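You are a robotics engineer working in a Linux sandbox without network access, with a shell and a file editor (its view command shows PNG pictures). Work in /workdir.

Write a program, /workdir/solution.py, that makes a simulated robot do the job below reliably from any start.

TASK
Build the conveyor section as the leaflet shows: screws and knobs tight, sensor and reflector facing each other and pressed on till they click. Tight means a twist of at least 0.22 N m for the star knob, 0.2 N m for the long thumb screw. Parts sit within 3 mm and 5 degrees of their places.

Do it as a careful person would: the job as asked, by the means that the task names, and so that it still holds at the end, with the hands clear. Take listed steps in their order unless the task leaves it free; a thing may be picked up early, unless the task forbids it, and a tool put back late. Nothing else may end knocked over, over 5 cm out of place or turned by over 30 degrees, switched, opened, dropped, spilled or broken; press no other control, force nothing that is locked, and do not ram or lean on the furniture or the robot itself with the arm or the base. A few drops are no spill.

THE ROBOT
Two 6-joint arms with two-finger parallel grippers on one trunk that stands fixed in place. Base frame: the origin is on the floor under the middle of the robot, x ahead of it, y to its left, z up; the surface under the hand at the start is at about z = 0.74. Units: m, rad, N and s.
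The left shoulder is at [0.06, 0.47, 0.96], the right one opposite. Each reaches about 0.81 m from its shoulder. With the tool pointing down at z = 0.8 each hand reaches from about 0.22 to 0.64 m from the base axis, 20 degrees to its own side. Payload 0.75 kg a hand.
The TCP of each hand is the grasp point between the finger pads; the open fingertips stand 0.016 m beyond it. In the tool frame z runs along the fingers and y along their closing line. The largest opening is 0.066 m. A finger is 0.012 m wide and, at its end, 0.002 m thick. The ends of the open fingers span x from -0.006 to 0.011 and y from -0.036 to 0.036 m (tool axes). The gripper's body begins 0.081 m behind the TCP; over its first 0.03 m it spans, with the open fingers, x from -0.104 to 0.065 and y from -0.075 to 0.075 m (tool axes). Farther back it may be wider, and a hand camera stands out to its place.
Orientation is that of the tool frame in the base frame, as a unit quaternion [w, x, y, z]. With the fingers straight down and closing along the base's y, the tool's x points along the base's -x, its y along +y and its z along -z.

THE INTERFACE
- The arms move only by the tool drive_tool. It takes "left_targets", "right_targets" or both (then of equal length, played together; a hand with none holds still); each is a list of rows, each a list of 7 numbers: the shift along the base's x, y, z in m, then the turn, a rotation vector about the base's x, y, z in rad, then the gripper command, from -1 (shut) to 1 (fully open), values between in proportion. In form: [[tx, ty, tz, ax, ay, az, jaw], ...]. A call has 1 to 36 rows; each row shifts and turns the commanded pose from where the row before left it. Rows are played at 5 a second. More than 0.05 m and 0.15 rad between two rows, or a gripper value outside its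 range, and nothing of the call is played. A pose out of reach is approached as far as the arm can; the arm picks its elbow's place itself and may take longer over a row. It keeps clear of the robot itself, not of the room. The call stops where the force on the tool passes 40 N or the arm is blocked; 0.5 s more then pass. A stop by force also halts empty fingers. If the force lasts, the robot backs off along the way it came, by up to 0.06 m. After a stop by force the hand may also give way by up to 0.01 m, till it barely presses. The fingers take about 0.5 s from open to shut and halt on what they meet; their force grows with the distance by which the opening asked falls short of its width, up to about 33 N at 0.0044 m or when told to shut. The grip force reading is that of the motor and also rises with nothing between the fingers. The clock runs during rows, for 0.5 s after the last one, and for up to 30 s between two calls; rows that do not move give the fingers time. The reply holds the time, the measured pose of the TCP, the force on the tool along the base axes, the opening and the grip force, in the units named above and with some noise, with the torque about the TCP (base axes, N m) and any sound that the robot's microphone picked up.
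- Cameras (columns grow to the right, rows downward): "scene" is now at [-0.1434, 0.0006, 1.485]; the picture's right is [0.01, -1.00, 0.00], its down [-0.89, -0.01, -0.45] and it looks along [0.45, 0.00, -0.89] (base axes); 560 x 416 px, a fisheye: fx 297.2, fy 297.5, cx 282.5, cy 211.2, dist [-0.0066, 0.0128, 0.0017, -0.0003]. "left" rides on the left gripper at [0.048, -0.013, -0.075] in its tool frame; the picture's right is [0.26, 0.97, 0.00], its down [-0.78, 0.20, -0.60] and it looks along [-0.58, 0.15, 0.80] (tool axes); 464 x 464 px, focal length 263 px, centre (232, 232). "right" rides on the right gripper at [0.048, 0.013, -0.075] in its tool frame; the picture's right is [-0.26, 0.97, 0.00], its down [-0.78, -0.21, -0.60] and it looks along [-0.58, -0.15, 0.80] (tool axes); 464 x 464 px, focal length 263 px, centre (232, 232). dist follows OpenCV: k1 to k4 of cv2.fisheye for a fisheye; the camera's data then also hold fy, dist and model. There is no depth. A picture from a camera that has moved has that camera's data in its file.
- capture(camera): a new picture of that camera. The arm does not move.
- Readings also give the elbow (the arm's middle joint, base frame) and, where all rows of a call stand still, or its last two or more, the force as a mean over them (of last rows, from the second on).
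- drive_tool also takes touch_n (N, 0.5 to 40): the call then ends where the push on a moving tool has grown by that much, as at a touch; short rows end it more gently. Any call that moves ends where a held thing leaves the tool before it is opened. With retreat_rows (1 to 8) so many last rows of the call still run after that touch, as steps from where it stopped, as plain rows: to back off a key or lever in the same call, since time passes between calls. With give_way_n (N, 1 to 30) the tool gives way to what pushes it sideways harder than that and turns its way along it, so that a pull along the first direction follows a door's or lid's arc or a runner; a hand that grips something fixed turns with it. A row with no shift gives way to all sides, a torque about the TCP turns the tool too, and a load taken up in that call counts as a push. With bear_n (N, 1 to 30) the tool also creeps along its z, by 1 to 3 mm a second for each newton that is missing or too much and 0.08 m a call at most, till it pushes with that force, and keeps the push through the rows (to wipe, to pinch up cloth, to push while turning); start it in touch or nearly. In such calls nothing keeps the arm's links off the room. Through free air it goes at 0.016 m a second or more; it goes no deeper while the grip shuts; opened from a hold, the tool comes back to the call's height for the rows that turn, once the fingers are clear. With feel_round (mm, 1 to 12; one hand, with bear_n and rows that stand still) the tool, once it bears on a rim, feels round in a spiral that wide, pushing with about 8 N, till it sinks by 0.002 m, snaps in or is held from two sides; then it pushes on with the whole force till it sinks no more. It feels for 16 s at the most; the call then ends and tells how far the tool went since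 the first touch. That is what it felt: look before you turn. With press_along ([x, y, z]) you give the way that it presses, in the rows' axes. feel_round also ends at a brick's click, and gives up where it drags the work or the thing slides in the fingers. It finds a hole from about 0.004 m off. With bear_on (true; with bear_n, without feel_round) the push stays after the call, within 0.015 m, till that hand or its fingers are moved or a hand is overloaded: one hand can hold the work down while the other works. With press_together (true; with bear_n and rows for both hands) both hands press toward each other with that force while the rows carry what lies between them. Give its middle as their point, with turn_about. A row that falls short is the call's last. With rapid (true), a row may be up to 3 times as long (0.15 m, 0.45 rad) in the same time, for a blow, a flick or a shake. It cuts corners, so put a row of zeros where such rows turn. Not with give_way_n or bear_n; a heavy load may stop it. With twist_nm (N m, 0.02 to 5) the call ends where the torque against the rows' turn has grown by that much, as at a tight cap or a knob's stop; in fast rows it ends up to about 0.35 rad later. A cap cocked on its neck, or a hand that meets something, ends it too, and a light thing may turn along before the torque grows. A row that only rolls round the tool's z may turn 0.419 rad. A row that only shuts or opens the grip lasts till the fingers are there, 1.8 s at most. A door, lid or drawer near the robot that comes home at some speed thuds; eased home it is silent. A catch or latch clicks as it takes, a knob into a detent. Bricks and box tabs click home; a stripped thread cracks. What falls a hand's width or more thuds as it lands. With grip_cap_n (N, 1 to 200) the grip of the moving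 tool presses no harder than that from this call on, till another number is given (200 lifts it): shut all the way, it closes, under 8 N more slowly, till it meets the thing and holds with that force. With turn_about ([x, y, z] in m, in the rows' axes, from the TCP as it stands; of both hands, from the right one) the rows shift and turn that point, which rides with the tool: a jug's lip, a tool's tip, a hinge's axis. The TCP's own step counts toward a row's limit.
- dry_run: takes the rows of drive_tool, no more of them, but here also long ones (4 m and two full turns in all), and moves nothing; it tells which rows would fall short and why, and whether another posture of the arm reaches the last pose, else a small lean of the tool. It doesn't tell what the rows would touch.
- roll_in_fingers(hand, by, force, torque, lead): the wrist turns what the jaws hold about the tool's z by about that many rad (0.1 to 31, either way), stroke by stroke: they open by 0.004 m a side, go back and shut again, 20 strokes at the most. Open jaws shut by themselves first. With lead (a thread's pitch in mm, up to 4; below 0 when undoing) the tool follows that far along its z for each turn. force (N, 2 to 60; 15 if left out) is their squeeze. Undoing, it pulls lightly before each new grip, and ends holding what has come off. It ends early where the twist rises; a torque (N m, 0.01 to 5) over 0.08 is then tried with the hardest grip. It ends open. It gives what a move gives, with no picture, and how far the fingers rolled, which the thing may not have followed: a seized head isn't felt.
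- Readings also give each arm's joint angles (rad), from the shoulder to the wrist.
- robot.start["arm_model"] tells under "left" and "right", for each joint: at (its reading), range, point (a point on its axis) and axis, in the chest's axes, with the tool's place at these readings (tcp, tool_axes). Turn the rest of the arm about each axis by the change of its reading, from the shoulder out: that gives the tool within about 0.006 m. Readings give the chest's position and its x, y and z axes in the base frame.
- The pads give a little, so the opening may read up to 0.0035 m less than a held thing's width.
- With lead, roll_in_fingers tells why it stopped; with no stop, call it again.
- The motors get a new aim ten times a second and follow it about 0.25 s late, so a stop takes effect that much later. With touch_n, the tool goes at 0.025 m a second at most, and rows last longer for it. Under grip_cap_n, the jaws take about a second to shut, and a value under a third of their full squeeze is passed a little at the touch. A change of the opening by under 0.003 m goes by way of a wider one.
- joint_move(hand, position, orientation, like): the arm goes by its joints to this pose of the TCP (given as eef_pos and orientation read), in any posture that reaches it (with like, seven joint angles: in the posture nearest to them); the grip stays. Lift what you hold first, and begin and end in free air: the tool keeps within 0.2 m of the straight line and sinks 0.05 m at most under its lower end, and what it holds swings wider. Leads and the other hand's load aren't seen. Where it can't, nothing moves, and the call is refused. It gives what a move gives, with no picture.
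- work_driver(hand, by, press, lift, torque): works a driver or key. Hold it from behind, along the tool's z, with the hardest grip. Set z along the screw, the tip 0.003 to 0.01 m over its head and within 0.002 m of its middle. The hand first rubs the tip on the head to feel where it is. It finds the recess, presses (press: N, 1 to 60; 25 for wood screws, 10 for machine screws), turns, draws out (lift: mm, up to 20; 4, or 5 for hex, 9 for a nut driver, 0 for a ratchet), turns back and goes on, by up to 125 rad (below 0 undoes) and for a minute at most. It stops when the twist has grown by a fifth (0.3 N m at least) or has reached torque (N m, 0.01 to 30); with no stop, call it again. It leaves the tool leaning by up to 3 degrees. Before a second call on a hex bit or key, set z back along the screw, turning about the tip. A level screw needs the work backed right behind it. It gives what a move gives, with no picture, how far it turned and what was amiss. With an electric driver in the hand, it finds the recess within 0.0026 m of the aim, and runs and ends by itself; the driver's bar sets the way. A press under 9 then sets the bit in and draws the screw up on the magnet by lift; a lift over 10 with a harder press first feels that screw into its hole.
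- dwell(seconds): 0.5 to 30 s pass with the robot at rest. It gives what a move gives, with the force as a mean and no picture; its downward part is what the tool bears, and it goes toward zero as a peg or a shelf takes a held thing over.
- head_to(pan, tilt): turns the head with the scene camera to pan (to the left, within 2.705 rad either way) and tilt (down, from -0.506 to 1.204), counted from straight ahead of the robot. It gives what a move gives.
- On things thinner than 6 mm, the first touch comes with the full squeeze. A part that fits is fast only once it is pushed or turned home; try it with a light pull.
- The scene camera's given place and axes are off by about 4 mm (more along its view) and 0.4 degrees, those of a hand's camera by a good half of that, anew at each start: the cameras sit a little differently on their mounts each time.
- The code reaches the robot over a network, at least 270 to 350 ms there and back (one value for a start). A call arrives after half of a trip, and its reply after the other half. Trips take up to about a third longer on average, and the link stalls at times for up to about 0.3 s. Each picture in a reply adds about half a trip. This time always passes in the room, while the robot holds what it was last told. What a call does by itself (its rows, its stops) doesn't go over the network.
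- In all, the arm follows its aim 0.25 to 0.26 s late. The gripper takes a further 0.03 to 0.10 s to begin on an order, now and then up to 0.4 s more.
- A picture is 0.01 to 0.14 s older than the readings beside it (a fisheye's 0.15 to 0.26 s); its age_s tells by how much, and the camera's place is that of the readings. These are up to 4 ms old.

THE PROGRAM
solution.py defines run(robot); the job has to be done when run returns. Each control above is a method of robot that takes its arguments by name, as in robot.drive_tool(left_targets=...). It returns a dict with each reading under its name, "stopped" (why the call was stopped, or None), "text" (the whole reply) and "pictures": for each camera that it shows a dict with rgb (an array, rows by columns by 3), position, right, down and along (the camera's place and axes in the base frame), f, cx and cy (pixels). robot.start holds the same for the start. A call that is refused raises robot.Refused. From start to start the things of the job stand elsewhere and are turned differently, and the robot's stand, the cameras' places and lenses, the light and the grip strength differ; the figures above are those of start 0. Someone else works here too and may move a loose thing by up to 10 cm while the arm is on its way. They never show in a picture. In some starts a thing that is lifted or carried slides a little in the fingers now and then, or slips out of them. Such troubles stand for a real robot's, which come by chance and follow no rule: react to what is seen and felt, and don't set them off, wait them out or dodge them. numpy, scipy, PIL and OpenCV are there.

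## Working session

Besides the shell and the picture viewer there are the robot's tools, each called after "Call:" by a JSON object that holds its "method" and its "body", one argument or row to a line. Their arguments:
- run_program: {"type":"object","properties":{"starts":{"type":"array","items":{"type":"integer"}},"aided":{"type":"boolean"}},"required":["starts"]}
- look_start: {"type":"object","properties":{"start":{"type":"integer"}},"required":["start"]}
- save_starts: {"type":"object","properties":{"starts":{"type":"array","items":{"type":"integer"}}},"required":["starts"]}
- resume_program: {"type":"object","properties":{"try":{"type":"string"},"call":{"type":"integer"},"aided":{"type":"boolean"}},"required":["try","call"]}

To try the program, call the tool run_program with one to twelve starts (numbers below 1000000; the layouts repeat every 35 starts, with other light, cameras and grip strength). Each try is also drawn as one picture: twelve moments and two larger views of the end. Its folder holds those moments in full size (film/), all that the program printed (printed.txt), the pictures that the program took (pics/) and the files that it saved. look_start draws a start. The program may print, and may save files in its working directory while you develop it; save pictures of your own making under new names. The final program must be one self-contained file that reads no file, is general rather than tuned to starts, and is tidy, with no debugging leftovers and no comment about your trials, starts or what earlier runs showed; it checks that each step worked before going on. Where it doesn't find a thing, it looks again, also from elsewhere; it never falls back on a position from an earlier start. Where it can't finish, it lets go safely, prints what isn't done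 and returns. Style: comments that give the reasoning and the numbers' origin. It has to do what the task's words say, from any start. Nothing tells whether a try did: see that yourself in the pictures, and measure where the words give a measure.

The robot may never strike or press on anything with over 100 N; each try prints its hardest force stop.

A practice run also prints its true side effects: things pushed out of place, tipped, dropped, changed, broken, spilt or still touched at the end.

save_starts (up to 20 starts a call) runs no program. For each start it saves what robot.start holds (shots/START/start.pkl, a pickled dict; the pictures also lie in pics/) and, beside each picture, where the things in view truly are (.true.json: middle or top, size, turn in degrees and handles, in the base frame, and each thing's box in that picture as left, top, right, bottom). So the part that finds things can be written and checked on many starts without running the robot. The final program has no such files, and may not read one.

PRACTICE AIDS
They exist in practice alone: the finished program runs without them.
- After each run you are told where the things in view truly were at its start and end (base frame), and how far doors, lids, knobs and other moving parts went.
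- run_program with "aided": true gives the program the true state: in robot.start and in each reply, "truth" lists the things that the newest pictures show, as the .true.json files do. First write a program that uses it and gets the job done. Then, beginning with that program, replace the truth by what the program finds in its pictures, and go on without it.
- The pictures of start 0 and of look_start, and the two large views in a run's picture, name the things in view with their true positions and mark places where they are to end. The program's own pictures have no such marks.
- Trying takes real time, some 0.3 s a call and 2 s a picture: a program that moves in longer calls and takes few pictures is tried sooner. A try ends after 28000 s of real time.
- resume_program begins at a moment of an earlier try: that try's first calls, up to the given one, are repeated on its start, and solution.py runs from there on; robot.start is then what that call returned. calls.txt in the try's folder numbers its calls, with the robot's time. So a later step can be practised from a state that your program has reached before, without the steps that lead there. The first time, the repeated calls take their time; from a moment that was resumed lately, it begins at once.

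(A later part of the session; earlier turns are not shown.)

```bash
cd /workdir && cat src/p7*.py
```

```text
# ---------------------------------------------------------------- picking and placing

# approach: the tool's pose in the frame of the part as it lies; opening: of the fingers as they come down.
Way = namedtuple("Way", "cost approach opening")
Plan = namedtuple("Plan", "cost arm grasp approach opening")
Origin = namedtuple("Origin", "tool part on_frame")


def strain(arm, T):
    """How awkward a tool pose is for the arm, or None if it cannot take it."""
    reach = arm.stretch(T)
    if not 0.22 < reach < 0.598:
        return None
    q = inverse(arm.shoulder, T)
    if (np.minimum(q - JOINT_LOW, JOINT_HIGH - q) < (0.15, 0.04, 0.15, 0.15, 0.15, 0.15)).any() or abs(q[3]) > 1.9 or q[4] < 0.25:
        return None
    return ((angle_between(T[:3, 2], -EZ) / 0.6) ** 2 + (max(reach - 0.57, 0) / 0.025) ** 2 + (q[5] / 4) ** 2
            + (max(q[1] - 1.07, 0) / 0.08) ** 2)


def backed(T, height):
    """The tool drawn back by a height. If its fingers close on a slant, what lies between them stays in their middle."""
    way = EZ - T[2, 1] * T[:3, 1]
    return shifted(T, way * height / way[2])


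def easiest(arm, options, solids, limit=np.inf, above=raised):
    """Of options (tool pose, opening, cost) the easiest that the hand can come down to, as (cost, index), or None."""
    ranked = []
    for k, (T, _, extra) in enumerate(options):
        low = strain(arm, T) if extra + (angle_between(T[:3, 2], -EZ) / 0.6) ** 2 < limit else None
        high = None if low is None else strain(arm, above(T, 0.035))
        if high is not None:
            ranked.append((max(low, high) + extra, k))
    best = None
    for cost, k in sorted(ranked):
        if cost < limit:
            T, opening, _ = options[k]
            worst = cramp(T, opening, solids)
            if cost + worst < limit:
                worst = max([worst] + [cramp(above(T, up), opening, solids) for up in (0.012, 0.025, 0.04)])
            if cost + worst < limit:
                limit, best = cost + worst, (cost + worst, k)
    return best


def tip_height(T, opening):
    """How high the lower fingertip is over the table."""
    return carry(T, [(x, m * (opening / 2 + MM), 0.016) for x in (-0.002, 0.008) for m in (-1, 1)])[:, 2].min() - TABLE


def approaches(kind, T, grasp):
    """The ways to come at a lying part for a grasp, as options for easiest(). Far out, or beside something,
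    the hand may have to come askew; the closing fingers then swivel the part on the table."""
    if kind is ROLLER:
        T = righted(kind, T)
    axis, rolls = {ROLLER: (EX, range(-36, 37, 6)), SCREW: (EZ, range(-36, 37, 6)), RAIL: (EX, range(-24, 25, 12)),
                   STOP: (EY, range(-24, 25, 12)), KNOB: (EZ, range(0, 360, 12))}.get(kind, (EZ, [0]))
    if kind is SCREW and abs(T[2, 2]) > 0.7:  # it stands
        rolls = range(0, 360, 12)
    pads, options = carry(T @ grasp.tool, PAD), []
    for roll, skew in product(rolls, grasp.skews):
        tool = T @ pose(rot(axis * roll * DEG)) @ grasp.tool
        if kind in (RAIL, STOP):
            tool = shifted(tool, pads - carry(tool, PAD))
        tool = swivelled(tool, carry(tool, PAD), EZ * skew * DEG)
        for spare in (SPARE, 0.007):
            opening = min(grasp.width + spare + abs(skew) * 0.55 * MM, OPEN)
            # A shallower grip keeps the tips off the table.
            lift = np.clip(0.003 - tip_height(tool, opening), 0, 0.008 if kind is ROLLER else 0.003)
            cost = (abs(skew) + abs(roll) * (kind in (RAIL, STOP))) / 10 + 0.7 * (spare < SPARE) + 200 * lift
            options.append((backed(tool, lift), opening, cost))
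    return options


def placings(kind, goal, tool, width):
    """The ways to put a part down at a goal, with the tool at this pose in the part's frame, as options for easiest()."""
    options = []
    for G in kind.alike(goal):
        fingers, cost = (G @ tool)[:3, 2], 0.0
        if goal[2, 3] > TABLE + 0.03 and kind in (SENSOR, REFLECTOR):  # a leaning hand cocks them on their pins
            cost = (angle_between(fingers, -EZ) / (12 * DEG)) ** 2
        if goal[2, 3] > TABLE + 0.03 and kind is SCREW:  # from the rollers' side the stop's wall hides the tip
            cost = 4 * max(unit(fingers[:2]) @ goal[:2, 0] - 0.3, 0)
        options.append((G @ tool, width + SPARE, cost))
    return options


class Station:
    """A pose at which a part is to be taken up or put down, and the easiest ways for the hands to be there."""

    def __init__(self, kind, T, solids, taking):
        self.kind, self.T, self.taking, self.known = kind, T, taking, {}
        self.solids = solids + [(kind.shape, T)] * taking

    def way(self, arm, grasp, limit):
        tried, way = self.known.get((arm, id(grasp)), (0, None))
        if way is None and limit > tried and norm(self.T[:2, 3] - arm.shoulder[:2]) < 0.82:
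            options = approaches(self.kind, self.T, grasp) if self.taking else placings(self.kind, self.T, grasp.tool, grasp.width)
            if choice := easiest(arm, options, self.solids, limit, backed if self.taking else raised):
                way = Way(choice[0], inv(self.T) @ options[choice[1]][0], options[choice[1]][1])
            self.known[arm, id(grasp)] = limit, way
        return way if way and way.cost < limit else None


class Hands(Bench):
    """The picking up, carrying and setting down of parts."""

    def station(self, thing, T=None, taking=False):
        """Where a part now lies, to take it from, or else the given pose."""
        solids = self.solids(thing)
        return Station(thing.kind, thing.T if T is None else T, solids, taking or T is None)

    def plan(self, start, goal, upright=False, limit=20.0):
        """The easiest way to take a part from one station to another in one grip, or None."""
        best = None
        ends = sorted((start, goal), key=lambda s: -len(s.known))  # what is known already is asked first
        for arm, grasp in product(self.arms, start.kind.grasps):
            if (upright and grasp.lean) or max(norm(s.T[:2, 3] - arm.shoulder[:2]) for s in ends) > 0.82:
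                continue
            one = ends[0].way(arm, grasp, limit - grasp.cost)
            other = one and ends[1].way(arm, grasp, limit - grasp.cost - one.cost)
            if other:
                limit = one.cost + other.cost + grasp.cost
                best = Plan(limit, arm, grasp, *(one if ends[0] is start else other)[1:])
        return best

    def pick(self, thing, plan):
        arm, grasp = plan.arm, plan.grasp
        self.use(arm)
        arm.set_jaws(plan.opening)
        top = carry(thing.T, thing.shape.skin)[:, 2].max()
        rise = top + 0.008 - carry(thing.T @ plan.approach, hand_points(round(plan.opening / MM))[0])[:, 2].min()
        self.go(arm, backed(thing.T @ plan.approach, rise))
        if not self.locate(self.look(arm, thing), thing, 0.003, [0]):
            self.lose(thing)
        goal = thing.T @ plan.approach
        arm.settle(backed(goal, rise))
        if arm.move(goal, speed=0.05):
            raise Trouble(f"the fingers met something on the way down to the {thing.name}")
        arm.settle(goal, 1.5 * MM, 1)
        # A shallow grip would squeeze a roller out. Half closed, the fingers of a tilted hand have room to go deeper.
        sink = min(gap(goal @ pose(p=PAD), thing.T @ grasp.tool @ pose(p=PAD))[2], tip_height(goal, grasp.width))
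        if thing.kind is ROLLER and sink > 0.001:
            arm.grip(grasp.width + 0.006)
            goal = backed(goal, -sink)
            arm.move(raised(goal, -0.0025), free=False)
            say("  sink %.1f" % (sink / MM), mmdeg(gap(arm.tool(), goal)))
        held = inv(arm.tool()) @ goal @ inv(grasp.tool)
        # The closing pads square the part and centre it between them, but do not shift it along them.
        point = carry(grasp.tool, PAD) * ((0, 0, 1) if thing.kind in (KNOB, SCREW) else 1)
        held = shifted(held, carry(inv(arm.tool()) @ thing.T, point) * (1, 0, 1) - carry(held, point))
        reading = arm.grip(0)
        say("  grip %.1f of %.1f" % (reading / MM, grasp.width / MM), mmdeg(gap(arm.tool(), goal)))
        if not -0.0035 < reading - grasp.width < 0.0035:  # the pads give that much
            raise Trouble(f"the grip on the {thing.name} closed to {reading / MM:.0f} mm")
        arm.thing, arm.held, arm.gripped, arm.grip_width = thing, held, held, reading
        arm.origin = Origin(arm.tool(), thing.T, thing.seat is not None)
        thing.seat, thing.doubtful = None, False
        arm.move(raised(arm.tool(), 0.02), speed=0.05)
        self.see_held(arm)

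    def see_held(self, arm, margin=0.11):
        """Measures how a part sits in the fingers. It stays centred between the pads, but can slide and swing.
        That it has done so is believed if the fit is better by the margin."""
        thing = arm.thing
        view = self.look(arm, thing)
        if not arm.holds():
            raise Trouble(f"the {thing.name} slipped out of the fingers")
        axes, pads, expected = view.tool[:3, :3], carry(view.tool, PAD), view.tool @ arm.gripped
        lever = np.eye(6)
        lever[:3, 3:] = -np.cross(np.eye(3), expected[:3, 3] - pads).T
        tight, loose = (lever.T @ spread(shift, turn, axes) @ lever for shift, turn in
                        (((1, 0.5, 0.4), (0.3, 0.5, 1)), ((4, 0.5, 4), (0.3, 8, 1))))
        found = max((fit(view, thing.shape, T, tight, reaches=(10, 7, 5, 3, 2, 1.5, 1.5))
                     for T in spins(expected, EZ, thing.kind.lobes)), key=lambda f: f.score)
        if thing.kind is KNOB and found.count:  # it is gripped at any turn of its lobes
            arm.gripped = arm.gripped @ pose(rot(EZ * heading(inv(expected) @ found.T)))
        steps = np.arange(-10, 10.1, 1.25) * MM
        slides = np.array([axes @ (x, 0, z) for x in steps for z in steps])
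        swings = [swivelled(found.T, pads, axes[:, 1] * swing * DEG) for swing in np.arange(-18, 18.1, 1.5)]

        def worth(f):  # a swing that shows a face edge-on makes several edges match one, so it has to earn its size
            return f.score - 0.01 * abs(gap(f.T, expected)[3:] @ axes[:, 1]) / DEG

        slid = max((fit(view, thing.shape, T, loose, reaches=(4, 3, 2, 1.5, 1.5))
                    for T in best_slides([view], thing.shape, swings, slides, 4) + [found.T]), key=worth)
        thing.T = expected
        say("   slid? %.2f %.2f" % (found.score, slid.score), slid.count, slid.count and mmdeg(gap(inv(view.tool) @ slid.T, arm.gripped)))
        if worth(slid) > found.score + margin and slid.count > 0.7 * found.count:
            found, arm.gripped = slid, inv(view.tool) @ slid.T
        self.rig.note("held " + thing.name, view, found, thing)
        if found.score > 0.4 * arm.keenness:
            thing.T = found.T
        arm.held = inv(view.tool) @ thing.T
        if thing.kind is KNOB:  # the hand is not to follow the turn of its lobes
            arm.held = arm.held @ pose(rot(EZ * -heading(KNOB.grasps[0].tool @ arm.held)))
        view.screens = view.screens + [(thing.shape, thing.T)]
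        return view

    def best_goal(self, arm, goal):
        """Of the poses that come to the same as the goal, the one that is easiest for the held part."""
        options = placings(arm.thing.kind, goal, inv(arm.held), arm.grip_width)
        choice = easiest(arm, options, self.solids(arm.thing)) or easiest(arm, options, [])
        if not choice:
            raise Trouble(f"the {arm.thing.name} cannot be brought there as it now sits in the fingers")
        return options[choice[1]][0] @ arm.held

    def let_go(self, arm, back=0.04 * EZ):
        """Takes the load off the arm first, or it would spring as the fingers open."""
        arm.reset_aim()
        arm.grip(arm.grip_width + SPARE)
        arm.thing = None
        arm.move(shifted(arm.tool(), back), speed=0.06, free=False)
        arm.reset_aim()

    def set_down(self, arm, tool, goal, on_frame):
        """Lowers the held part, with the tool at about this pose, till it rests as it would at its goal."""
        thing = arm.thing
        self.go(arm, raised(tool, 0.015))
        self.see_held(arm)
        bottom, lowest = (carry(T, thing.shape.skin)[:, 2].min() for T in (goal, tool @ arm.held))
        tool = shifted(tool, np.r_[(carry(goal, thing.shape.middle) - carry(tool @ arm.held, thing.shape.middle))[:2], bottom - lowest])
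        arm.settle(raised(tool, 0.006), 1.2 * MM, 2)
        arm.move(raised(tool, -0.004), speed=0.03, free=False)
        say("  set down", mmdeg(gap(arm.tool() @ arm.held, goal)))
        thing.T = righted(thing.kind, shifted(goal, gap(arm.tool(), tool)[:3] * (1, 1, 0)))
        thing.seat = inv(self.rig.frame) @ thing.T if on_frame else None
        self.let_go(arm, 0.04 * (-tool[:3, 2] if thing.kind is RAIL else EZ))  # a tilted rail leans on one finger

    def shift(self, thing, places, onward=None, limit=20.0):
        """Moves a part to one of the first of these places (cost, pose): the one that it is easiest to take it to and,
        if onward is given, to take it on from with a plan that costs less than the limit. Tells whether there was one."""
        start, tried, best = self.station(thing), [], (np.inf, None, None)
        for _, T in sorted(places, key=lambda p: p[0]):
            if len(tried) == 100 or 0.2 * len(tried) + 1 > best[0]:
                break
            if all(norm(gap(T, other) * (1, 1, 1, 0.08, 0.08, 0.08)) > 0.03 for other in tried):
                tried.append(T)
                left = min(best[0] - 0.2 * len(tried), 20)
                plan = self.plan(start, self.station(thing, T), limit=left)
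                then = plan and (onward(self.station(thing, T, taking=True), min(limit, left - plan.cost)) if onward else plan._replace(cost=0))
                if then:
                    best = (plan.cost + then.cost + 0.2 * len(tried), plan, T)
        _, plan, T = best
        if plan:
            say("shift", thing.name, T[:3, 3], "%.0f" % (heading(T) / DEG), plan.arm.side, "%.2f" % plan.cost, len(tried))
            self.pick(thing, plan)
            goal = self.best_goal(plan.arm, T)
            self.set_down(plan.arm, goal @ inv(plan.arm.held), goal, on_frame=T[2, 3] > TABLE + 0.03)
        return plan is not None

    @staticmethod
    def shows_holes(view, rail):
        """Holes that are there score over 0.5, and a plain face scores nothing."""
        return fit(view, rail_shape(holes_only=True), rail.T, spread(0.7, 0.2), reaches=(2, 1.5)).score > 0.2

    def tip_over(self, rail):
        """A rail that has fallen on its side is put down on an edge, 6 degrees past its balance, and tips on."""
        places = [(cost + norm(T[:2, 3] - rail.centre[:2]), T @ at(0, 11 * m, 3.5, rot(EX * -51 * m * DEG)) @ at(0, -11 * m))
                  for cost, T in self.free_places(rail, swept([self.rig.frame], 0.02)) for m in (-1, 1)]
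        if not self.shift(rail, places):
            raise Trouble("the guide rail lies on its side, and there is no room to tip it over")
        rail.T = RAIL.lying(*rail.centre[:2], heading(rail.T))

    def fetch(self, thing, seat, upright=False):
        """Gets a part into a hand that can bring it to its seat, if need be by way of places in between."""
        arm = plan = None
        for hop in range(3):
            view = self.inspect(thing, arm)
            if thing.kind is RAIL and not self.shows_holes(view, thing):
                self.tip_over(thing)
                continue
            goal = self.station(thing, self.rig.frame @ seat)
            plan = self.plan(self.station(thing), goal, upright)
            if plan and (plan.cost < 6 or hop):
                break
            places = [(0, self.rig.frame @ rail.seat @ at(x, 0, 22)) for rail in self.things for x in (-128, -55, 55, 128)
                      if thing.kind is KNOB and rail.kind is RAIL and rail.seat is not None]
            places += self.free_places(thing, swept([self.rig.frame], 0.02))
            giver, taker = (self.nearest_arm(point) for point in (thing.centre, goal.T[:3, 3]))
            shared = [(cost + max(norm(T[:2, 3] - giver.shoulder[:2]), norm(T[:2, 3] - taker.shoulder[:2]) + 0.08 * upright, 0.42)
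                       + 0.1 * norm(T[:2, 3] - goal.T[:2, 3]) + 9 * (upright and norm(T[:2, 3] - taker.shoulder[:2]) > 0.59), T)
                      for cost, T in places]
            easy = [(cost + abs(norm(T[:2, 3] - giver.shoulder[:2]) - 0.42), T) for cost, T in places]
            if self.shift(thing, shared, lambda start, limit: self.plan(start, goal, upright, limit), plan.cost - 1.5 if plan else 12):
                arm = taker
            elif plan or not self.shift(thing, easy):
                break
        if plan is None:
            raise Trouble(f"neither hand can bring the {thing.name} to its place")
        say("plan", thing.name, plan.arm.side, "%.2f" % plan.cost, plan.grasp.lean, "%.0f" % (plan.opening / MM))
        self.pick(thing, plan)
        return plan.arm

    def recover(self):
        """After a trouble: puts back what is still held, and gets the hand open and clear."""
        arm = self.busy
        if arm is None:
            return
        thing = arm.thing
        arm.reset_aim()
        if arm.holds() and arm.tug():
            arm.move(raised(arm.tool(), 0.032), speed=0.06, free=False)
            arm.reset_aim()
            return self.set_down(arm, *arm.origin)
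        fell, arm.thing = carry(arm.tool(), PAD), None
        arm.grip_width = max(arm.width(), arm.grip_width)
        self.let_go(arm)
        if thing:
            self.seek_near(thing, fell)


def righted(kind, T):
    """The same pose of a round or square part, turned about its axis to the way it is taken to lie."""
    axis, step = {ROLLER: (EX, 2), SCREW: (EZ, 2), RAIL: (EX, 90)}.get(kind, (EZ, 360))
    middle = pose(p=kind.shape.middle * (kind is RAIL))
    return max(spins(T @ middle, axis, range(0, 360, step)), key=lambda S: S[2, :3] @ kind.rest[2, :3]) @ inv(middle)


def swept(poses, margin):
    """The cells that the frame covers at any of these poses."""
    cells = np.zeros(GRID.shape[:2], bool)
    for T in poses:
        cells |= (np.abs((GRID - T[:2, 3]) @ T[:2, :2]) < FRAME.bounds[1][:2] + margin).all(2)
    return cells
```

```bash
cd /workdir && cat src/p6*.py
```

```text
# ---------------------------------------------------------------- moving about and looking

SPARE = 0.012  # how much wider than a part the fingers come down
DECK = np.array([0.212, 0.833])  # front and top of the deck under the arms, with the berth that dry_run shows it is given


@lru_cache(maxsize=None)
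def hand_points(width_mm):
    """Points on the fingers, and a coarser grid on the gripper's body and camera, in the tool frame."""
    fingers = []
    for m in (-1, 1):
        for z in np.arange(16, -64, -5.0):
            back = 16 - z
            for x, y in ((8.3 + 0.25 * back, 0), (8.3 + 0.2 * back, 1 + 0.46 * back),
                         (-2 - 0.36 * back, 0.1 * back), (-2 - 0.3 * back, 1 + 0.46 * back)):
                fingers.append((x, m * (width_mm / 2 + y), z))
        fingers += [(x, m * (width_mm / 2 + y), z) for y in (8, 20, 33, 46) for x, z in ((22, -43), (33, -56))]
    xs, ys = np.linspace(-104, 65, 13), np.linspace(-75, 75, 11)
    body = [(x, y, z) for x in xs for y in ys for z in (-81, -110, -140)
            if z == -81 or x in xs[[0, -1]] or y in ys[[0, -1]]]
    body += [(x, y, -68) for x in (38, 52) for y in (-30, -15, 0, 15, 30)]
    body += [(x, y, z) for x in (-35, 35) for y in (-35, 35) for z in (-175, -215)]  # the wrist
    return np.array(fingers) * MM, np.array(body) * MM


def clearance(points, solids, least=0.02):
    """The least distance of the points from the table, the deck and the solids (shape, pose), up to a limit."""
    least = min(least, points[:, 2].min() - TABLE, np.linalg.norm((points[:, ::2] - DECK).clip(0), axis=1).min())
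    for shape, T in solids:
        local = carry(inv(T), points)
        near = ((local > shape.bounds[0] - least) & (local < shape.bounds[1] + least)).all(1)
        if near.any():
            least = min(least, shape.distance(local[near]).min())
    return least


def cramp(T, width, solids):
    """What it costs that the hand at T is close to the solids; infinite if it is too close.
    The arm's few degrees of error move its body more than its fingers, so that needs more room."""
    fingers, body = (clearance(carry(T, points), solids, 0.012) / MM for points in hand_points(round(width / MM)))
    if fingers < 1.5 or body < 4:
        return np.inf
    return max(1 - fingers / 5, (11 - body) / 5, 0) + 2 * max(7.5 - body, 0)


def viewpoint(arm, point, distance, yaw=0.0, lean=0.0, tip=0.0):
    """A tool pose that shows the point above the fingers in the picture. The tool leans away
    from the shoulder at least by lean, and further if it cannot reach otherwise."""
    for lean in np.arange(lean, 60 * DEG, 3 * DEG):
        R = rot(EZ * arm.azimuth(point)) @ rot(EY * -lean) @ rot(EX * tip) @ rot(EZ * yaw) @ DOWN
        sight = unit([-0.27, 0.1 * SIGN[arm.side], 1])
        T = pose(R, point - R @ (sight * distance + arm.mount[:3, 3]))
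        if arm.stretch(T) < 0.585:
            break
    return T


class Bench:
    """What is known of the things on the table, and the looking that keeps it true."""

    def __init__(self, rig):
        self.rig, self.arms, self.things = rig, list(rig.arms.values()), []
        self.busy = None  # the arm that is out over the table
        self.head_fix = np.eye(4)  # takes what the head's camera sees to where the hands find it
        self.top = None  # the cells of the bench's top
        self.lost_at = {}  # for a kind of part, where one last went missing

    def solids(self, without=None):
        for thing in self.things:
            if thing.seat is not None:
                thing.T = self.rig.frame @ thing.seat
        frame = [(FRAME, self.rig.frame)] if self.rig.spells else []
        return frame + [(t.shape, t.T) for t in self.things if t is not without]

    def nearest_arm(self, point, favour=0.03):
        """The arm that is out already counts as nearer by the favour."""
        return min(self.arms, key=lambda arm: norm(arm.shoulder - point) - favour * (arm is self.busy))

    def go(self, arm, goal):
        """Takes the hand to a pose, rising only where something is in the way. A part is carried low and slowly."""
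        solids, start = self.solids(arm.thing), arm.tool()
        points = np.vstack(hand_points(round(max(arm.width(), (arm.jaw + 1) / 2 * OPEN) / MM)))
        steps = arm.route(goal, 0.024 if arm.thing else 0.04)
        floors = np.array([T[2, 3] for T in steps])
        if arm.thing:
            points = np.vstack([points, carry(arm.held, arm.thing.shape.skin)])
            floors[1:-1] = floors.min()

        def clear(T):
            # The arm trails its rows, so the middle of a way needs more room than its ends. 21 mm clear the empty rack.
            room = min(0.021, 0.002 + 0.3 * min(norm(T[:3, 3] - end[:3, 3]) for end in (start, goal)))
            return clearance(carry(T, points), solids, 0.022) > room

        needs = np.array([floors[0]] + [next((z for z in np.arange(floor, 1.15, 0.008) if clear(at_height(T, z))), np.inf)
                                        for T, floor in zip(steps[1:], floors[1:])])
        if np.isinf(needs).any():
            raise Trouble(f"the {arm.side} arm found no clear way")
        # Rows cut corners, so the hand is up a row before each obstacle and stays up for a row after it.
        apart = np.abs(np.subtract.outer(*[np.arange(len(steps))] * 2))
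        heights = (needs - 0.02 * (apart - 2 * (needs > floors)).clip(0)).max(1)
        over = [at_height(T, z) for T, z in zip(steps, heights)]
        up, down = (arm.line(A, B, 0.12) if abs(A[2, 3] - B[2, 3]) > 0.003 else [] for A, B in ((start, over[0]), (over[-1], goal)))
        stopped = arm.follow(up + [inverse(arm.shoulder, T) for T in over[2::2]] + down)
        if stopped:
            raise Trouble(f"the {arm.side} arm was stopped on its way ({stopped})")

    def park(self, arm):
        self.go(arm, pose(rot(EZ * 0.5 * SIGN[arm.side]) @ DOWN, (0.3, 0.6 * SIGN[arm.side], 1.0)))

    def use(self, arm):
        """Only one arm is out over the table at a time."""
        if self.busy not in (None, arm):
            self.park(self.busy)
        self.busy = arm

    def look(self, arm, without=None):
        view = arm.look()
        view.screens = self.solids(without)
        return view

    def look_at(self, kind, T, distance, arm=None, yaw=0.0):
        """A hand picture of a place. Long parts get to lie across the picture, where the fingers hide none of them."""
        centre = carry(T, kind.shape.middle)
        arm = arm or self.nearest_arm(centre)
        if kind in (RAIL, ROLLER, STOP):
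            yaw += np.clip(wrap(2 * (heading(T) - arm.azimuth(centre)) + math.pi * (kind is not STOP)) / 2, -1.1, 1.1)
        self.use(arm)
        if not arm.thing:
            arm.set_jaws(OPEN)
        self.go(arm, viewpoint(arm, centre, distance, yaw))
        return self.look(arm)

    def overview(self, pan=0.0, tilt=0.85):
        """The whole bench from the head, with the arms out of the way."""
        self.use(None)
        self.rig.call("head_to", pan=pan, tilt=tilt)
        self.rig.call("dwell", seconds=0.5)
        view = View(self.rig.call("capture", camera="scene")["pictures"]["scene"])
        view.T = self.head_fix @ view.T
        return Overview(view)

    # -- the frame

    def find_frame(self):
        """Finds the leaflet, which is in the way of the hands, and the frame."""
        for pan, tilt in ((0, 0.85), (0.25, 1.0), (-0.25, 0.7)):
            sight = self.overview(pan, tilt)
            leaflet = sight.find_large(LEAFLET, 0.77, range(-40, 41, 2))
            if leaflet.score > 0.5:  # true fits score over 0.6
                self.things = [t for t in self.things if t.kind is not LEAFLET] + [Thing(LEAFLET, leaflet.T)]
                sight.view.blind |= sight.silhouette(LEAFLET.shape, leaflet.T)
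            frame = sight.find_large(BASE, 0.48, range(0, 360, 3))
            self.rig.note("scene frame", sight.view, frame, Thing(BASE, frame.T))
            if frame.score > 0.38:  # true fits score over 0.45, false ones about 0.3
                self.rig.frame_moved(0.01, 0.02, flat(*frame.T[:2, 3], heading(frame.T)))
                return
        raise Trouble("the frame was not found")

    def sight_frame(self, view, least=None):
        """Finds the frame in a hand picture and feeds it to the filter. Gives its pose as seen, or None."""
        rig = self.rig
        prior = rig.frame_prior(view)
        deviation = np.sqrt(np.diag(np.linalg.inv(prior)))
        if deviation[3:5].max() > 0.7 * DEG:
            starts = search_aim(view, FRAME, rig.frame)
        elif deviation[:2].max() > 2.5 * MM:
            starts = search(view, FRAME, rig.frame, 2.5 * deviation[:2].max(), np.linspace(-2.5, 2.5, 9) * deviation[5])
        else:
            starts = [rig.frame]
        fits = [fit(view, FRAME, T, prior, rig.frame, (8, 6, 4, 3, 2, 1.5, 1.5)) for T in starts]
        found = max(fits, key=lambda f: f.score, default=Fit(None))
        rig.note("frame", view, found, None)
        view.frame_score = found.score
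        if found.count < 40 and deviation[:2].max() < 2.5 * MM:  # it is all but hidden, and was seen a moment ago
            return rig.frame
        if found.count < 40 or found.score < (least or 0.65 * rig.arms[view.side].keenness):
            return None
        seen = inv(view.T) @ found.T
        rig.absorb(view, found)
        return view.T @ seen

    def calibrate(self, arm):
        """Looks at the frame from several sides, which shows how far each joint reads off."""
        self.use(arm)
        scores = []
        for yaw, lean, tip, distance in ((0, 15, 0, 0.32), (-55, 25, 15, 0.27), (55, 5, -15, 0.27), (0, 0, 0, 0.22),
                                         (30, 25, 0, 0.3), (-30, 10, 0, 0.3), (0, 30, 0, 0.35)):
            self.go(arm, viewpoint(arm, carry(self.rig.frame, (0, 0, 0.04)), distance, yaw * DEG, lean * DEG, tip * DEG))
            view = self.look(arm)
            arm.find_mount(view)
            if self.sight_frame(view, 0.44) is not None:  # true fits score 0.48 to 0.85
                scores.append(view.frame_score)
            if len(scores) == 4:
                arm.keenness = np.mean(scores)
                return
        raise Trouble(f"the {arm.side} hand camera could not make out the frame")

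    def check_frame(self):
        """Looks at the frame from above. If it is not where it was, it is sought close by, and then from the head."""
        for attempt in range(3):
            view = self.look_at(BASE, self.rig.frame, 0.26 + 0.03 * attempt, self.busy)
            if self.sight_frame(view) is not None:
                return
            self.rig.frame_moved(0.015, 0.06)
            if self.sight_frame(view) is not None:
                return
            if attempt == 1:
                self.find_frame()
        raise Trouble("the frame could not be made out")

    # -- the loose parts

    def missing(self, kind):
        return STOCK[kind][0] - sum(t.kind is kind for t in self.things)

    def take_stock(self, view, strictness=1.2):
        """Notes the missing parts that a hand picture shows whole: the large ones first, and the best fits first."""
        sight = Overview(view, self.top)
        sight.account_for(view.screens)
        self.rig.note("stock", view, Fit(None), None)
        near = grown(self.top, 5) & (np.linalg.norm(level(GRID, 0) - view.T[:3, 3], axis=2) < 0.48)
        for large in (True, False):
            finds = [(kind, found) for kind in STOCK if self.missing(kind) and (kind.shape.size > 0.1) == large
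                     for found in sight.find(kind, self.missing(kind) + 2, near)]
            while finds:
                merits = [sight.merit(kind, found) / STOCK[kind][1] * (self.missing(kind) > 0) for kind, found in finds]
                kind, found = finds.pop(np.argmax(merits))
                say("   merit %.2f" % max(merits), kind.name, carry(found.T, kind.shape.middle)[:2], "score %.2f" % found.score)
                if max(merits) < strictness:
                    break
                self.things.append(Thing(kind, found.T))
                sight.account_for([(kind.shape, found.T)])
                view.screens = view.screens + [(kind.shape, found.T)]

    def seek(self, kinds):
        """Looks closely wherever the head sees something that might be a missing part. What is still missing
        is sought again from other sides, all over the bench, and less and less strictly."""
        for yaw, strictness in ((0.0, 1.5), (0.8, 1.2), (-0.8, 0.85)):
            if not any(self.missing(kind) for kind in kinds):
                break
            sight = self.overview()
            self.top = sight.bench
            reach = np.min([np.linalg.norm(GRID - arm.shoulder[:2], axis=2) for arm in self.arms], 0) < 0.8
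            for kind in kinds:
                sight.account_for(self.solids())
                for guess in sight.guesses(kind, 2 * STOCK[kind][0] + 3, grown(self.top, 5) & reach):
                    sight.account_for(self.solids())
                    if self.missing(kind) and sight.tint(kind, guess) > 0.15:
                        say("guess", kind.name, guess[:2, 3], "%.2f" % sight.tint(kind, guess))
                        self.take_stock(self.look_at(kind, guess, 0.22 + 0.45 * kind.shape.size, yaw=yaw), strictness)
            for y, x in product((-0.5, -0.3, -0.1, 0.1, 0.3, 0.5), (0.33, 0.48, 0.63)) if yaw > 0 else ():
                if any(self.missing(kind) for kind in kinds if kind is not BLOCK):
                    say("sweep", x, y, [k.name for k in kinds if self.missing(k)])
                    self.take_stock(self.look_at(KNOB, flat(x, y), 0.33), strictness)

    def locate(self, view, thing, span, turns):
        """Fits a lying part near where it is thought to be; tells whether it is there."""
        if thing.kind is ROLLER and thing.seat is not None:  # its slot tells more than its shiny sides
            seen = self.sight_frame(view)
            thing.T = (self.rig.frame if seen is None else seen) @ thing.seat
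            fits = [fit(view, thing.shape, thing.T, spread(0.7, 0.3), reaches=(3, 2, 1.5, 1.5))]
        else:
            fits = [fit(view, thing.shape, T, thing.kind.freedom(span), reaches=(4, 3, 2, 1.5, 1.5))
                    for rest in thing.kind.rests(thing.T) for T in search(view, thing.shape, rest, span, turns, 6)]
        found = max(fits, key=lambda f: f.score, default=Fit(None))
        self.rig.note(thing.name, view, found, thing)
        if found.score < 0.5 * self.rig.arms[view.side].keenness or found.count < 0.35 * thing.shape.count:
            return False
        thing.T = found.T
        if thing.seat is not None:
            thing.seat = inv(self.rig.frame) @ found.T
        return True

    def inspect(self, thing, arm=None):
        """Looks at a part from above, to learn just how it lies. If it is gone, looks round the place for it."""
        view = self.look_at(thing.kind, thing.T, 0.17 + 0.3 * thing.shape.size, arm)
        turns = np.arange(0, 360 / thing.kind.turns, 8) if thing.kind.turns != 2 else np.arange(-6, 7, 2)
        if not self.locate(view, thing, 0.012, turns * DEG):
            self.lose(thing)
        return view

    def hunt(self, kind, spot, yaw=0.0):
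        """Looks at a spot from three sides for a part that may lie there any way up, or on top of something."""
        arm, sights = self.nearest_arm(spot), []
        self.use(arm)
        arm.set_jaws(OPEN)
        for turn, tip, distance in ((0, 0, 0.3), (-50, 22, 0.28), (50, -22, 0.28)):
            self.go(arm, viewpoint(arm, level(spot[:2], 0.02), distance, yaw + turn * DEG, tip=tip * DEG))
            view = self.look(arm)
            self.take_stock(view)
            if not self.missing(kind):
                return
            sights.append(Overview(view, self.top))
            sights[-1].account_for(view.screens)
        found = find_anyhow(sights, kind, spot)
        self.rig.note("hunt " + kind.name, view, found, Thing(kind, found.T)) if found.count else None
        if found.score > 0.53 * arm.keenness:  # false fits reach 0.48
            self.things.append(Thing(kind, righted(kind, found.T)))
            self.things[-1].doubtful = True

    def seek_near(self, thing, spot):
        """Forgets where a part was and looks for it round a spot. A hunt that led astray once is not repeated."""
        self.things.remove(thing)
        self.lost_at[thing.kind] = spot
        self.take_stock(self.look_at(KNOB, flat(*spot[:2]), 0.36))
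        if self.missing(thing.kind) and not thing.doubtful:
            self.hunt(thing.kind, spot)

    def lose(self, thing):
        self.seek_near(thing, thing.centre)
        raise Trouble(f"the {thing.name} is no longer where it was")

    def blocked(self):
        """The cells that are off the bench or taken by things that are not known, such as the rollers' rack."""
        sight = self.overview()
        sight.account_for(self.solids(), 3)
        return sight.blocked()

    def free_places(self, thing, kept_clear):
        """Poses in which a part would lie on free bench, each with a cost that is higher if it is cramped."""
        kind, places = thing.kind, []
        free = ~(self.blocked() | cells_under(self.solids(thing)) | kept_clear)
        for yaw in np.arange(0, 180, {RAIL: 10, KNOB: 180, STOP: 30}.get(kind, 45)) * DEG:
            fits, roomy = (overlap(free, grown(footprint(kind, yaw), cells))[::3, ::3] > 0.999 for cells in (5, 7))
            for half in (0, math.pi)[:1 + (kind.turns == 1)]:
                T = kind.lying(0, 0, yaw + half)
                places += [(0.1 * (not wide), shifted(T, (*point, 0))) for point, wide in zip(GRID[::3, ::3][fits], roomy[fits])]
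        return places
```

```bash
cd /workdir && sed -n 1,300p src/p8*.py
```

```text
# ---------------------------------------------------------------- the job

# seat: the part's pose on the frame, as in the leaflet. entry: how far above it the part first meets its hole's rim.
Place = namedtuple("Place", "name kind seat entry")
# head: how high it is gripped. travel: from the thread's first turn till it is home. twist: what the task asks.
Thread = namedtuple("Thread", "head width travel twist")
THREADS = {SCREW: Thread(0.065, 0.025, 0.0076, 0.2), KNOB: Thread(0.0195, 0.035, 0.0085, 0.22)}
PITCH = 1.25 * MM  # both threads are M8
STROKE = 2.85  # the wrist turns from minus to plus this angle
UPRIGHT_REACH = 0.582
STIFFNESS = 80  # of the joints, in N m per rad
RAIL_TOP = WALL_TOP + 22


def leaflet_places(far):
    """All places in the leaflet's order. far is the sign of the frame's y on the side away from the robot."""
    across = rot(EZ * 90 * DEG)
    sides = ((far, "far"), (-far, "near"))
    places = [Place(f"roller {k + 1}", ROLLER, at(x, 0, AXLE_Z, across), 0.0143) for k, x in enumerate(SLOTS[::far])]
    places += [Place("end stop", STOP, at(HOLE_X, 0, PLATE_TOP), 0)]
    places += [Place(f"{name} thumb screw", SCREW, at(HOLE_X, m * HOLE_Y, PLATE_TOP), 0.008) for m, name in sides]
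    places += [Place(f"{name} rail", RAIL, at(STUD, m * WALL_Y, WALL_TOP), 0.034) for m, name in sides]
    places += [Place(f"{name} star knob", KNOB, at(STUD, m * WALL_Y, STUD_TOP - 1.5), 0.0015) for m, name in sides]
    eyes = {-1: Place("light sensor", SENSOR, at(SENSOR_PIN, -WALL_Y, RAIL_TOP, across), 0.012),
            1: Place("reflector", REFLECTOR, at(SENSOR_PIN, WALL_Y, RAIL_TOP, across.T), 0.012)}
    return places + [eyes[m] for m, _ in sides]


def dragged(F, site, step):
    """The frame's poses while a point of it is drawn by step over the table. It turns about its centre of
    friction, 20 mm toward the end plate, like a body whose feet are 0.15 m from there (fitted to trial pulls)."""
    poses = [F]
    for _ in range(5):
        centre = carry(F, (0.02, 0, 0))
        n = np.cross(EZ, carry(F, site) - centre)
        slide = step / 5 - n * (n @ step / 5) / (0.15 ** 2 + n @ n)
        F = shifted(swivelled(F, centre, EZ * (n @ slide) / 0.15 ** 2), slide)
        poses.append(F)
    return poses


def drag_force(poses, grasp):
    """The frame begins to slide at 15 to 19 N."""
    return 15 * unit((poses[-1] @ grasp - poses[0] @ grasp)[:3, 3])


class Job(Hands):
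    def __init__(self, robot):
        super().__init__(Rig(robot))
        self.places, self.fitted = [], {}  # the fitted parts go by their places' names
        self.stalls = dict.fromkeys(SIGN, 0)  # how often each arm has failed to move the frame
        self.slack = 0.001  # how far a screw or knob may be beyond UPRIGHT_REACH
        self.hunts = 0  # counted so that each looks from other sides

    # -- step 1: the frame

    def awkwardness(self, F, owners):
        """What a pose of the frame costs in handovers, and how far the screws and knobs are beyond an upright hand."""
        points = carry(F, [place.seat[:3, 3] for place in self.places])[:, :2]
        reach = np.array([np.linalg.norm(points - arm.shoulder[:2], axis=1) for arm in self.arms])
        own = reach[owners, np.arange(len(points))]
        turned = np.array([place.kind in (SCREW, KNOB) for place in self.places])
        limits = np.array([UPRIGHT_REACH if place.kind is KNOB else 0.68 for place in self.places])
        return ramp(own - limits, -0.03, 0).sum(), reach.min(0)[turned].max() - UPRIGHT_REACH

    def plan_pull(self):
        """The pull that brings the screws and studs within reach of an upright hand with the least ado:
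        (arm, grasp, the frame's poses on the way, the loose parts that have to go first)."""
        F = self.rig.frame
        loose = [t for t in self.things if t.seat is None]
        fixed = GRID[self.blocked() | cells_under((t.shape, t.T) for t in loose if not t.kind.grasps)][::3]
        fixed = fixed[(np.abs(fixed - F[:2, 3]) < (0.4, 0.45)).all(1)]
        fixed = fixed[(np.abs((fixed - F[:2, 3]) @ F[:2, :2]) > FRAME.bounds[1][:2] + 0.008).any(1)]
        skins = [(t, carry(t.T, t.shape.skin)[:, :2]) for t in loose if t.kind.grasps]

        def touches(poses, points, margin):
            return any((np.abs((points - T[:2, 3]) @ T[:2, :2]) < FRAME.bounds[1][:2] + margin).all(1).any() for T in poses)

        owners = self.owners()
        wall = -WALL_Y * np.sign(F[0, 1])
        options = []
        for u, dx, dy in product((-123, -73, -23, 27, 77, 108), np.arange(-0.24, 0.03, 0.01), np.arange(-0.18, 0.181, 0.012)):
            site = np.array([u, wall, 35]) * MM  # the pads are below the slots
            poses = dragged(F, site, np.array([dx, dy, 0]))
            handovers, beyond = self.awkwardness(poses[-1], owners)
            askew = abs(wrap(2 * heading(poses[-1]) + math.pi)) / 2
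            options.append((handovers + 200 * max(beyond + 0.012, 0) + 10 * (beyond > -0.005) + 8 * math.hypot(dx, dy) + 6 * askew, site, poses))
        best = (np.inf,)
        for cost, site, poses in sorted(options, key=lambda o: o[0]):
            if cost > best[0]:
                break
            if touches(poses[1:], fixed, 0.007):
                continue
            in_way = [t for t, points in skins if touches(poses[1:], points, 0.008)
                      or touches(poses[-1:], points, 0.075 if t.kind is RAIL else 0.015)]  # room for the hand
            cost += sum(1.5 + 4 * (t.kind is ROLLER) for t in in_way) + 1.5 * touches(poses[-1:], fixed, 0.018)
            for arm, yaw, lean in product(self.arms, (0, 180), range(-42, 43, 7)) if cost < best[0] else ():
                R = rot(EZ * yaw * DEG) @ DOWN @ rot(EY * lean * DEG)
                grasp = pose(R, site - R @ PAD)
                strains = [strain(arm, raised(T @ grasp, up)) for T in (F, poses[-1]) for up in (0, 0.04)]
                if None in strains:
                    continue
                J = forward(arm.shoulder, inverse(arm.shoulder, F @ grasp))[1][:3]
                lead = norm(J @ J.T @ drag_force(poses, grasp)) / STIFFNESS  # at 60 mm the arm counts as blocked
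                total = cost + 0.5 * max(strains) + 25 * lead + 200 * max(lead - 0.04, 0) + 3 * self.stalls[arm.side]
                solids = [(t.shape, t.T) for t in self.things if t not in in_way] + [(FRAME, F)]
                if total < best[0] and cramp(F @ grasp, 0.04, solids) < 0.65:
                    best = (total, arm, grasp, poses, in_way)
                    say("   lead %.0f" % (lead / MM), arm.side, "%.1f" % total)
        if len(best) == 1 or self.awkwardness(best[3][-1], owners)[1] > self.awkwardness(F, owners)[1] - 0.003:
            raise Trouble("there is no room to bring the frame within reach")
        say("pull", "%.1f" % best[0], best[1].side, best[2][:3, 3], F[:2, 3], "to", best[3][-1][:2, 3], "%.0f" % (heading(best[3][-1]) / DEG), self.awkwardness(best[3][-1], owners), [t.name for t in best[4]])
        return best[1:]

    def owners(self):
        """For each place, the index of the arm on whose side its part lies. Rails can go to either side."""
        owners = []
        for place in self.places:
            ys = [t.centre[1] for t in self.things if t.kind is place.kind]
            owners.append(int(np.mean(ys) < 0) if ys and place.kind is not RAIL else 0)
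        return owners

    def pull(self, arm, grasp, poses):
        self.use(arm)
        arm.set_jaws(0.04)
        self.go(arm, raised(poses[0] @ grasp, 0.045))
        seen = self.sight_frame(self.look(arm))
        if seen is None:
            raise Trouble("the frame is no longer where it was")
        arm.settle(raised(seen @ grasp, 0.045), 0.002)
        stopped = arm.move(seen @ grasp, 0.06)
        if stopped or abs(arm.grip(0) - 0.021) > 0.005:
            raise Trouble("the fingers did not get hold of the frame's wall")
        arm.grip_width = arm.width()
        # The soft joints have to be aimed ahead to bring up the force, and further if the frame still falls short.
        force = drag_force(poses, grasp)
        stops = [inverse(arm.shoulder, T @ grasp) for T in poses]
        aims = stops[:1] + [q + force @ forward(arm.shoulder, q)[1][:3] / STIFFNESS for q in stops]
        for _ in range(2):
            path = [a + (b - a) * s for a, b in zip(aims, aims[1:]) for s in np.arange(1, 5) / 4]
            stopped = arm.follow(path + path[-1:], free=False)
            short = gap(poses[-1] @ grasp, arm.tool())[:3] @ unit(force)
            say("  pulled", stopped, mmdeg(gap(arm.tool(), poses[-1] @ grasp)), arm.reading("wrist_force"))
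            self.stalls[arm.side] += bool(stopped)
            if stopped or short < 0.008:
                break
            aims = [aims[-1], inverse(arm.shoulder, shifted(forward(arm.shoulder, aims[-1])[0], short * unit(force)))]
        reached = min(poses, key=lambda T: norm(gap(arm.tool(), T @ grasp)[:3]))
        self.rig.frame_moved(0.009, 0.05, shifted(reached, gap(arm.tool(), reached @ grasp)[:3] * (1, 1, 0)))
        self.let_go(arm, 0.05 * EZ)
        self.check_frame()
        say("  frame", self.rig.frame[:2, 3], "%.1f" % (heading(self.rig.frame) / DEG), self.awkwardness(self.rig.frame, self.owners()))

    def way_later(self, kind, T, F, limit=6.0):
        """A way to take a part up from T when its turn comes, with the frame standing at F; None if it is hemmed in."""
        built = takewhile(lambda place: place.kind is not kind, self.places)
        station = Station(kind, T, [(FRAME, F)] + [(place.kind.shape, F @ place.seat) for place in built], True)
        return next(filter(None, (station.way(arm, grasp, limit) for grasp in kind.grasps for arm in self.arms)), None)

    def bring_frame_near(self):
        """Screws and knobs can only be turned by an upright hand, which does not reach as far as the frame stands."""
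        self.slack = 0.006  # it is not pulled at again for what the arm's reach has to spare
        for _ in range(5):
            if self.awkwardness(self.rig.frame, self.owners())[1] < 0:
                return
            arm, grasp, poses, in_way = self.plan_pull()
            end = shifted(poses[-1], 0.008 * unit(drag_force(poses, grasp)))  # a pull may go that much too far
            in_way += [t for t in self.things if t.seat is None and t.kind not in (ROLLER, BLOCK, LEAFLET) and t not in in_way
                       and norm(t.centre - end[:3, 3]) < 0.3 and not self.way_later(t.kind, t.T, end)]
            for thing in sorted(in_way, key=lambda t: t.centre[0]):
                self.inspect(thing)
                goal = poses[-1] @ next(p.seat for p in self.places if p.kind is thing.kind)
                places = self.free_places(thing, swept(poses, 0.02))
                # It goes where the hand that will fit it reaches with ease, or else the hand that is nearest.
                if not any(self.shift(thing, [(cost + 3 * max(abs(norm(T[:2, 3] - hand.shoulder[:2]) - 0.39) - 0.09, 0)
                                               + 0.3 * norm(T[:2, 3] - thing.centre[:2]), T) for cost, T in places],
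                                      lambda start, limit: self.way_later(start.kind, start.T, end, limit), 6)
                           for hand in (self.nearest_arm(goal[:3, 3]), self.nearest_arm(thing.centre))):
                    raise Trouble(f"no place was found to put the {thing.name} out of the way")
            self.pull(arm, grasp, poses)
        raise Trouble("the frame could not be brought within reach")

    # -- steps 2 to 7: what all parts have in common

    def align(self, arm, seat, rise):
        """Holds the part over its seat, seeing both in one picture. Gives the tool's pose for the part when seated."""
        goal, checked = None, False
        for _ in range(4):
            if goal is None:
                self.go(arm, raised(self.rig.frame @ seat @ inv(arm.held), rise + 0.004))
            seen = self.sight_frame(self.see_held(arm))
            if seen is None and not checked:
                self.rig.frame_moved(0.006, 0.02)
                self.go(arm, viewpoint(arm, self.rig.frame[:3, 3], 0.3))
                if self.sight_frame(self.see_held(arm)) is None:
                    raise Trouble("the frame is no longer where it was")
                goal, checked = None, True
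                continue
            seen = self.rig.frame if seen is None else seen
            last, goal = goal, seen @ seat @ inv(arm.held)
            say("  align", mmdeg(gap(seen @ seat, arm.tool() @ arm.held)), "lean %.0f" % (angle_between(goal[:3, 2], -EZ) / DEG))
            arm.settle(raised(goal, rise + 0.002 * (last is None)), 0.7 * MM, 2)
            if last is not None and norm(gap(goal, last)[:3]) < 1.2 * MM:
                break
        if goal is None:
            raise Trouble("the frame could not be made out")
        return goal

    def landings(self, arm, goal, entry, count, within=np.inf, doubt=1.2 * MM):
        """Sets the held part down on its rim again and again, and yields the goal under the tool and the height over it.
        The joints stick, so it lands a millimetre or so off its aim and cannot be slid. The readings tell where it
        landed, and the next aim is the likeliest spot that is left. Only landings within a distance
        of their aim are yielded; that distance grows by a tenth each time."""
        steps = np.arange(-6, 6.1, 0.25) * MM
        spots = np.stack(np.meshgrid(steps, steps), -1).reshape(-1, 2)
        odds, bias = np.exp(-0.5 * (spots ** 2).sum(1) / doubt ** 2), np.zeros(2)
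        for k in range(count):
            aim = spots[np.argmax(odds)]
            target = shifted(goal, np.r_[aim + bias, entry])
            stopped = arm.follow([inverse(arm.shoulder, raised(target, z * MM)) for z in (4, 4, 2, 0, -2.5, -5, -6.5)], free=False)
            if stopped or not arm.holds():
                raise Trouble(f"the {arm.thing.name} could not be set down ({stopped or 'it slipped'})")
            spot, height = np.split(gap(arm.tool(), goal)[:3], [2])
            say("   peck", k, aim / MM, mmdeg(gap(arm.tool(), goal)))
            if norm(aim - spot) < within * (1 + 0.1 * k):
                yield shifted(goal, np.r_[spot, 0]), height[0]
                if arm.thing.kind is SCREW:
                    # Its tip stays at the aim while the pressed arm gives sideways, so it swings by a degree in the fingers.
                    seated, spot = goal @ arm.held, aim
                    arm.move(raised(goal, entry + 0.005), free=False)
                    self.see_held(arm, 0.01)
                    goal = seated @ inv(arm.held)
                    arm.settle(raised(goal, entry + 0.005), 0.7 * MM, 2)
                odds *= 1 - 0.85 * np.exp(-0.5 * ((spots - spot) ** 2).sum(1) / (0.7 * MM) ** 2)
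            bias += 0.4 * (aim - spot)

    def insert(self, arm, seat, entry):
        """Gets the held part into its holes and down on its seat. Gives the tool's pose there."""
        # A screw that has swung far in the fingers is better gripped anew.
        for count, doubt in ((6, 1.4), (7, 2.1)) if arm.thing.kind is SCREW else ((10, 1.2), (16, 2.1), (24, 3.0)):
            for goal, height in self.landings(arm, self.align(arm, seat, entry + 0.003), entry, count, doubt=doubt * MM):
                if height < entry - 0.0027:
                    arm.move(raised(goal, -0.003), 0.03, free=False)
                    say("  down", mmdeg(gap(arm.tool(), goal)), arm.reading("wrist_force"))
                    if gap(arm.tool(), goal)[2] < 0.003 and arm.holds():
                        return goal
                    break
            arm.move(raised(goal, entry + 0.006), 0.04, free=False)
            arm.reset_aim()
            self.rig.frame_moved(0.0015, 0.005)
        raise Trouble(f"the {arm.thing.name} would not go into its place")

    def see_seated(self, arm, thing, seat, distances=(0, 0.2, 0.25)):
        """Measures a released part against the frame in one picture; gives its pose on the frame.
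        A distance of 0 is the look from where the hand is."""
        thing.seat = seat
        self.rig.frame_moved(0.001, 0.003)
        for distance in distances:
            view = self.look_at(thing.kind, self.rig.frame @ seat, distance, arm) if distance else self.look(arm)
            seen = self.sight_frame(view)
            thing.T = (self.rig.frame if seen is None else seen) @ seat
            starts, tilt = spins(thing.T, EZ, thing.kind.lobes), 2
            if thing.kind is STOP:  # it lies flat, but may have slid
                starts, tilt = starts + search(view, thing.shape, thing.T, 0.012, np.arange(-15, 16, 3) * DEG), 0.5
            if thing.kind is SCREW and not thing.caught:  # it can lean by 7 degrees in the stop's hole
                starts += [S for turn in np.arange(8) * math.pi / 4 for S in spins(thing.T, rot(EZ * turn) @ EX, (4, 8))]
            found = max((fit(view, thing.shape, T, spread((2.5, 2.5, 1), (tilt, tilt, 4))) for T in starts), key=lambda f: f.score)
            self.rig.note("seated " + thing.name, view, found, thing)
            if seen is None:
                self.check_frame()
            elif found.score > 0.5 * arm.keenness:
                return seat @ inv(thing.T) @ found.T
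        return seat if thing.caught else self.lose(thing)

    def fit_part(self, place):
        if place.kind is SCREW:
            self.check_stop(self.fitted["end stop"])
        goal = self.rig.frame @ place.seat
        spare = sorted(self.spare_parts(place.kind), key=lambda t: norm(t.centre - goal[:3, 3]))[:2]
        # A roller for a slot that its hand cannot reach is passed on by way of a nearer slot.
        earlier = [self.fitted[p.name] for p in self.places[:self.places.index(place)] if p.kind is place.kind is ROLLER]
        relays = earlier * (self.nearest_arm(spare[0].centre) is not self.nearest_arm(goal[:3, 3]))
        thing = next((t for t in spare + relays if self.plan(self.station(t), self.station(t, goal), place.kind is KNOB, 5)), spare[0])
        self.fitted = {name: t for name, t in self.fitted.items() if t is not thing}
        arm = self.fetch(thing, place.seat, upright=place.kind is KNOB)
        seat = inv(self.rig.frame) @ self.best_goal(arm, self.rig.frame @ place.seat)
        {STOP: self.lay_stop, SCREW: self.stand_screw, KNOB: self.start_knob,
         SENSOR: self.press_on, REFLECTOR: self.press_on}.get(place.kind, self.drop_in)(arm, thing, seat, place.entry)
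        self.fitted[place.name] = thing

    def spare_parts(self, kind):
        return [t for t in self.things if t.kind is kind and t not in self.fitted.values()]

    # -- and what is their own

    def drop_in(self, arm, thing, seat, entry):
        """Rollers and rails."""
        self.insert(arm, seat, entry)
        self.let_go(arm)
```

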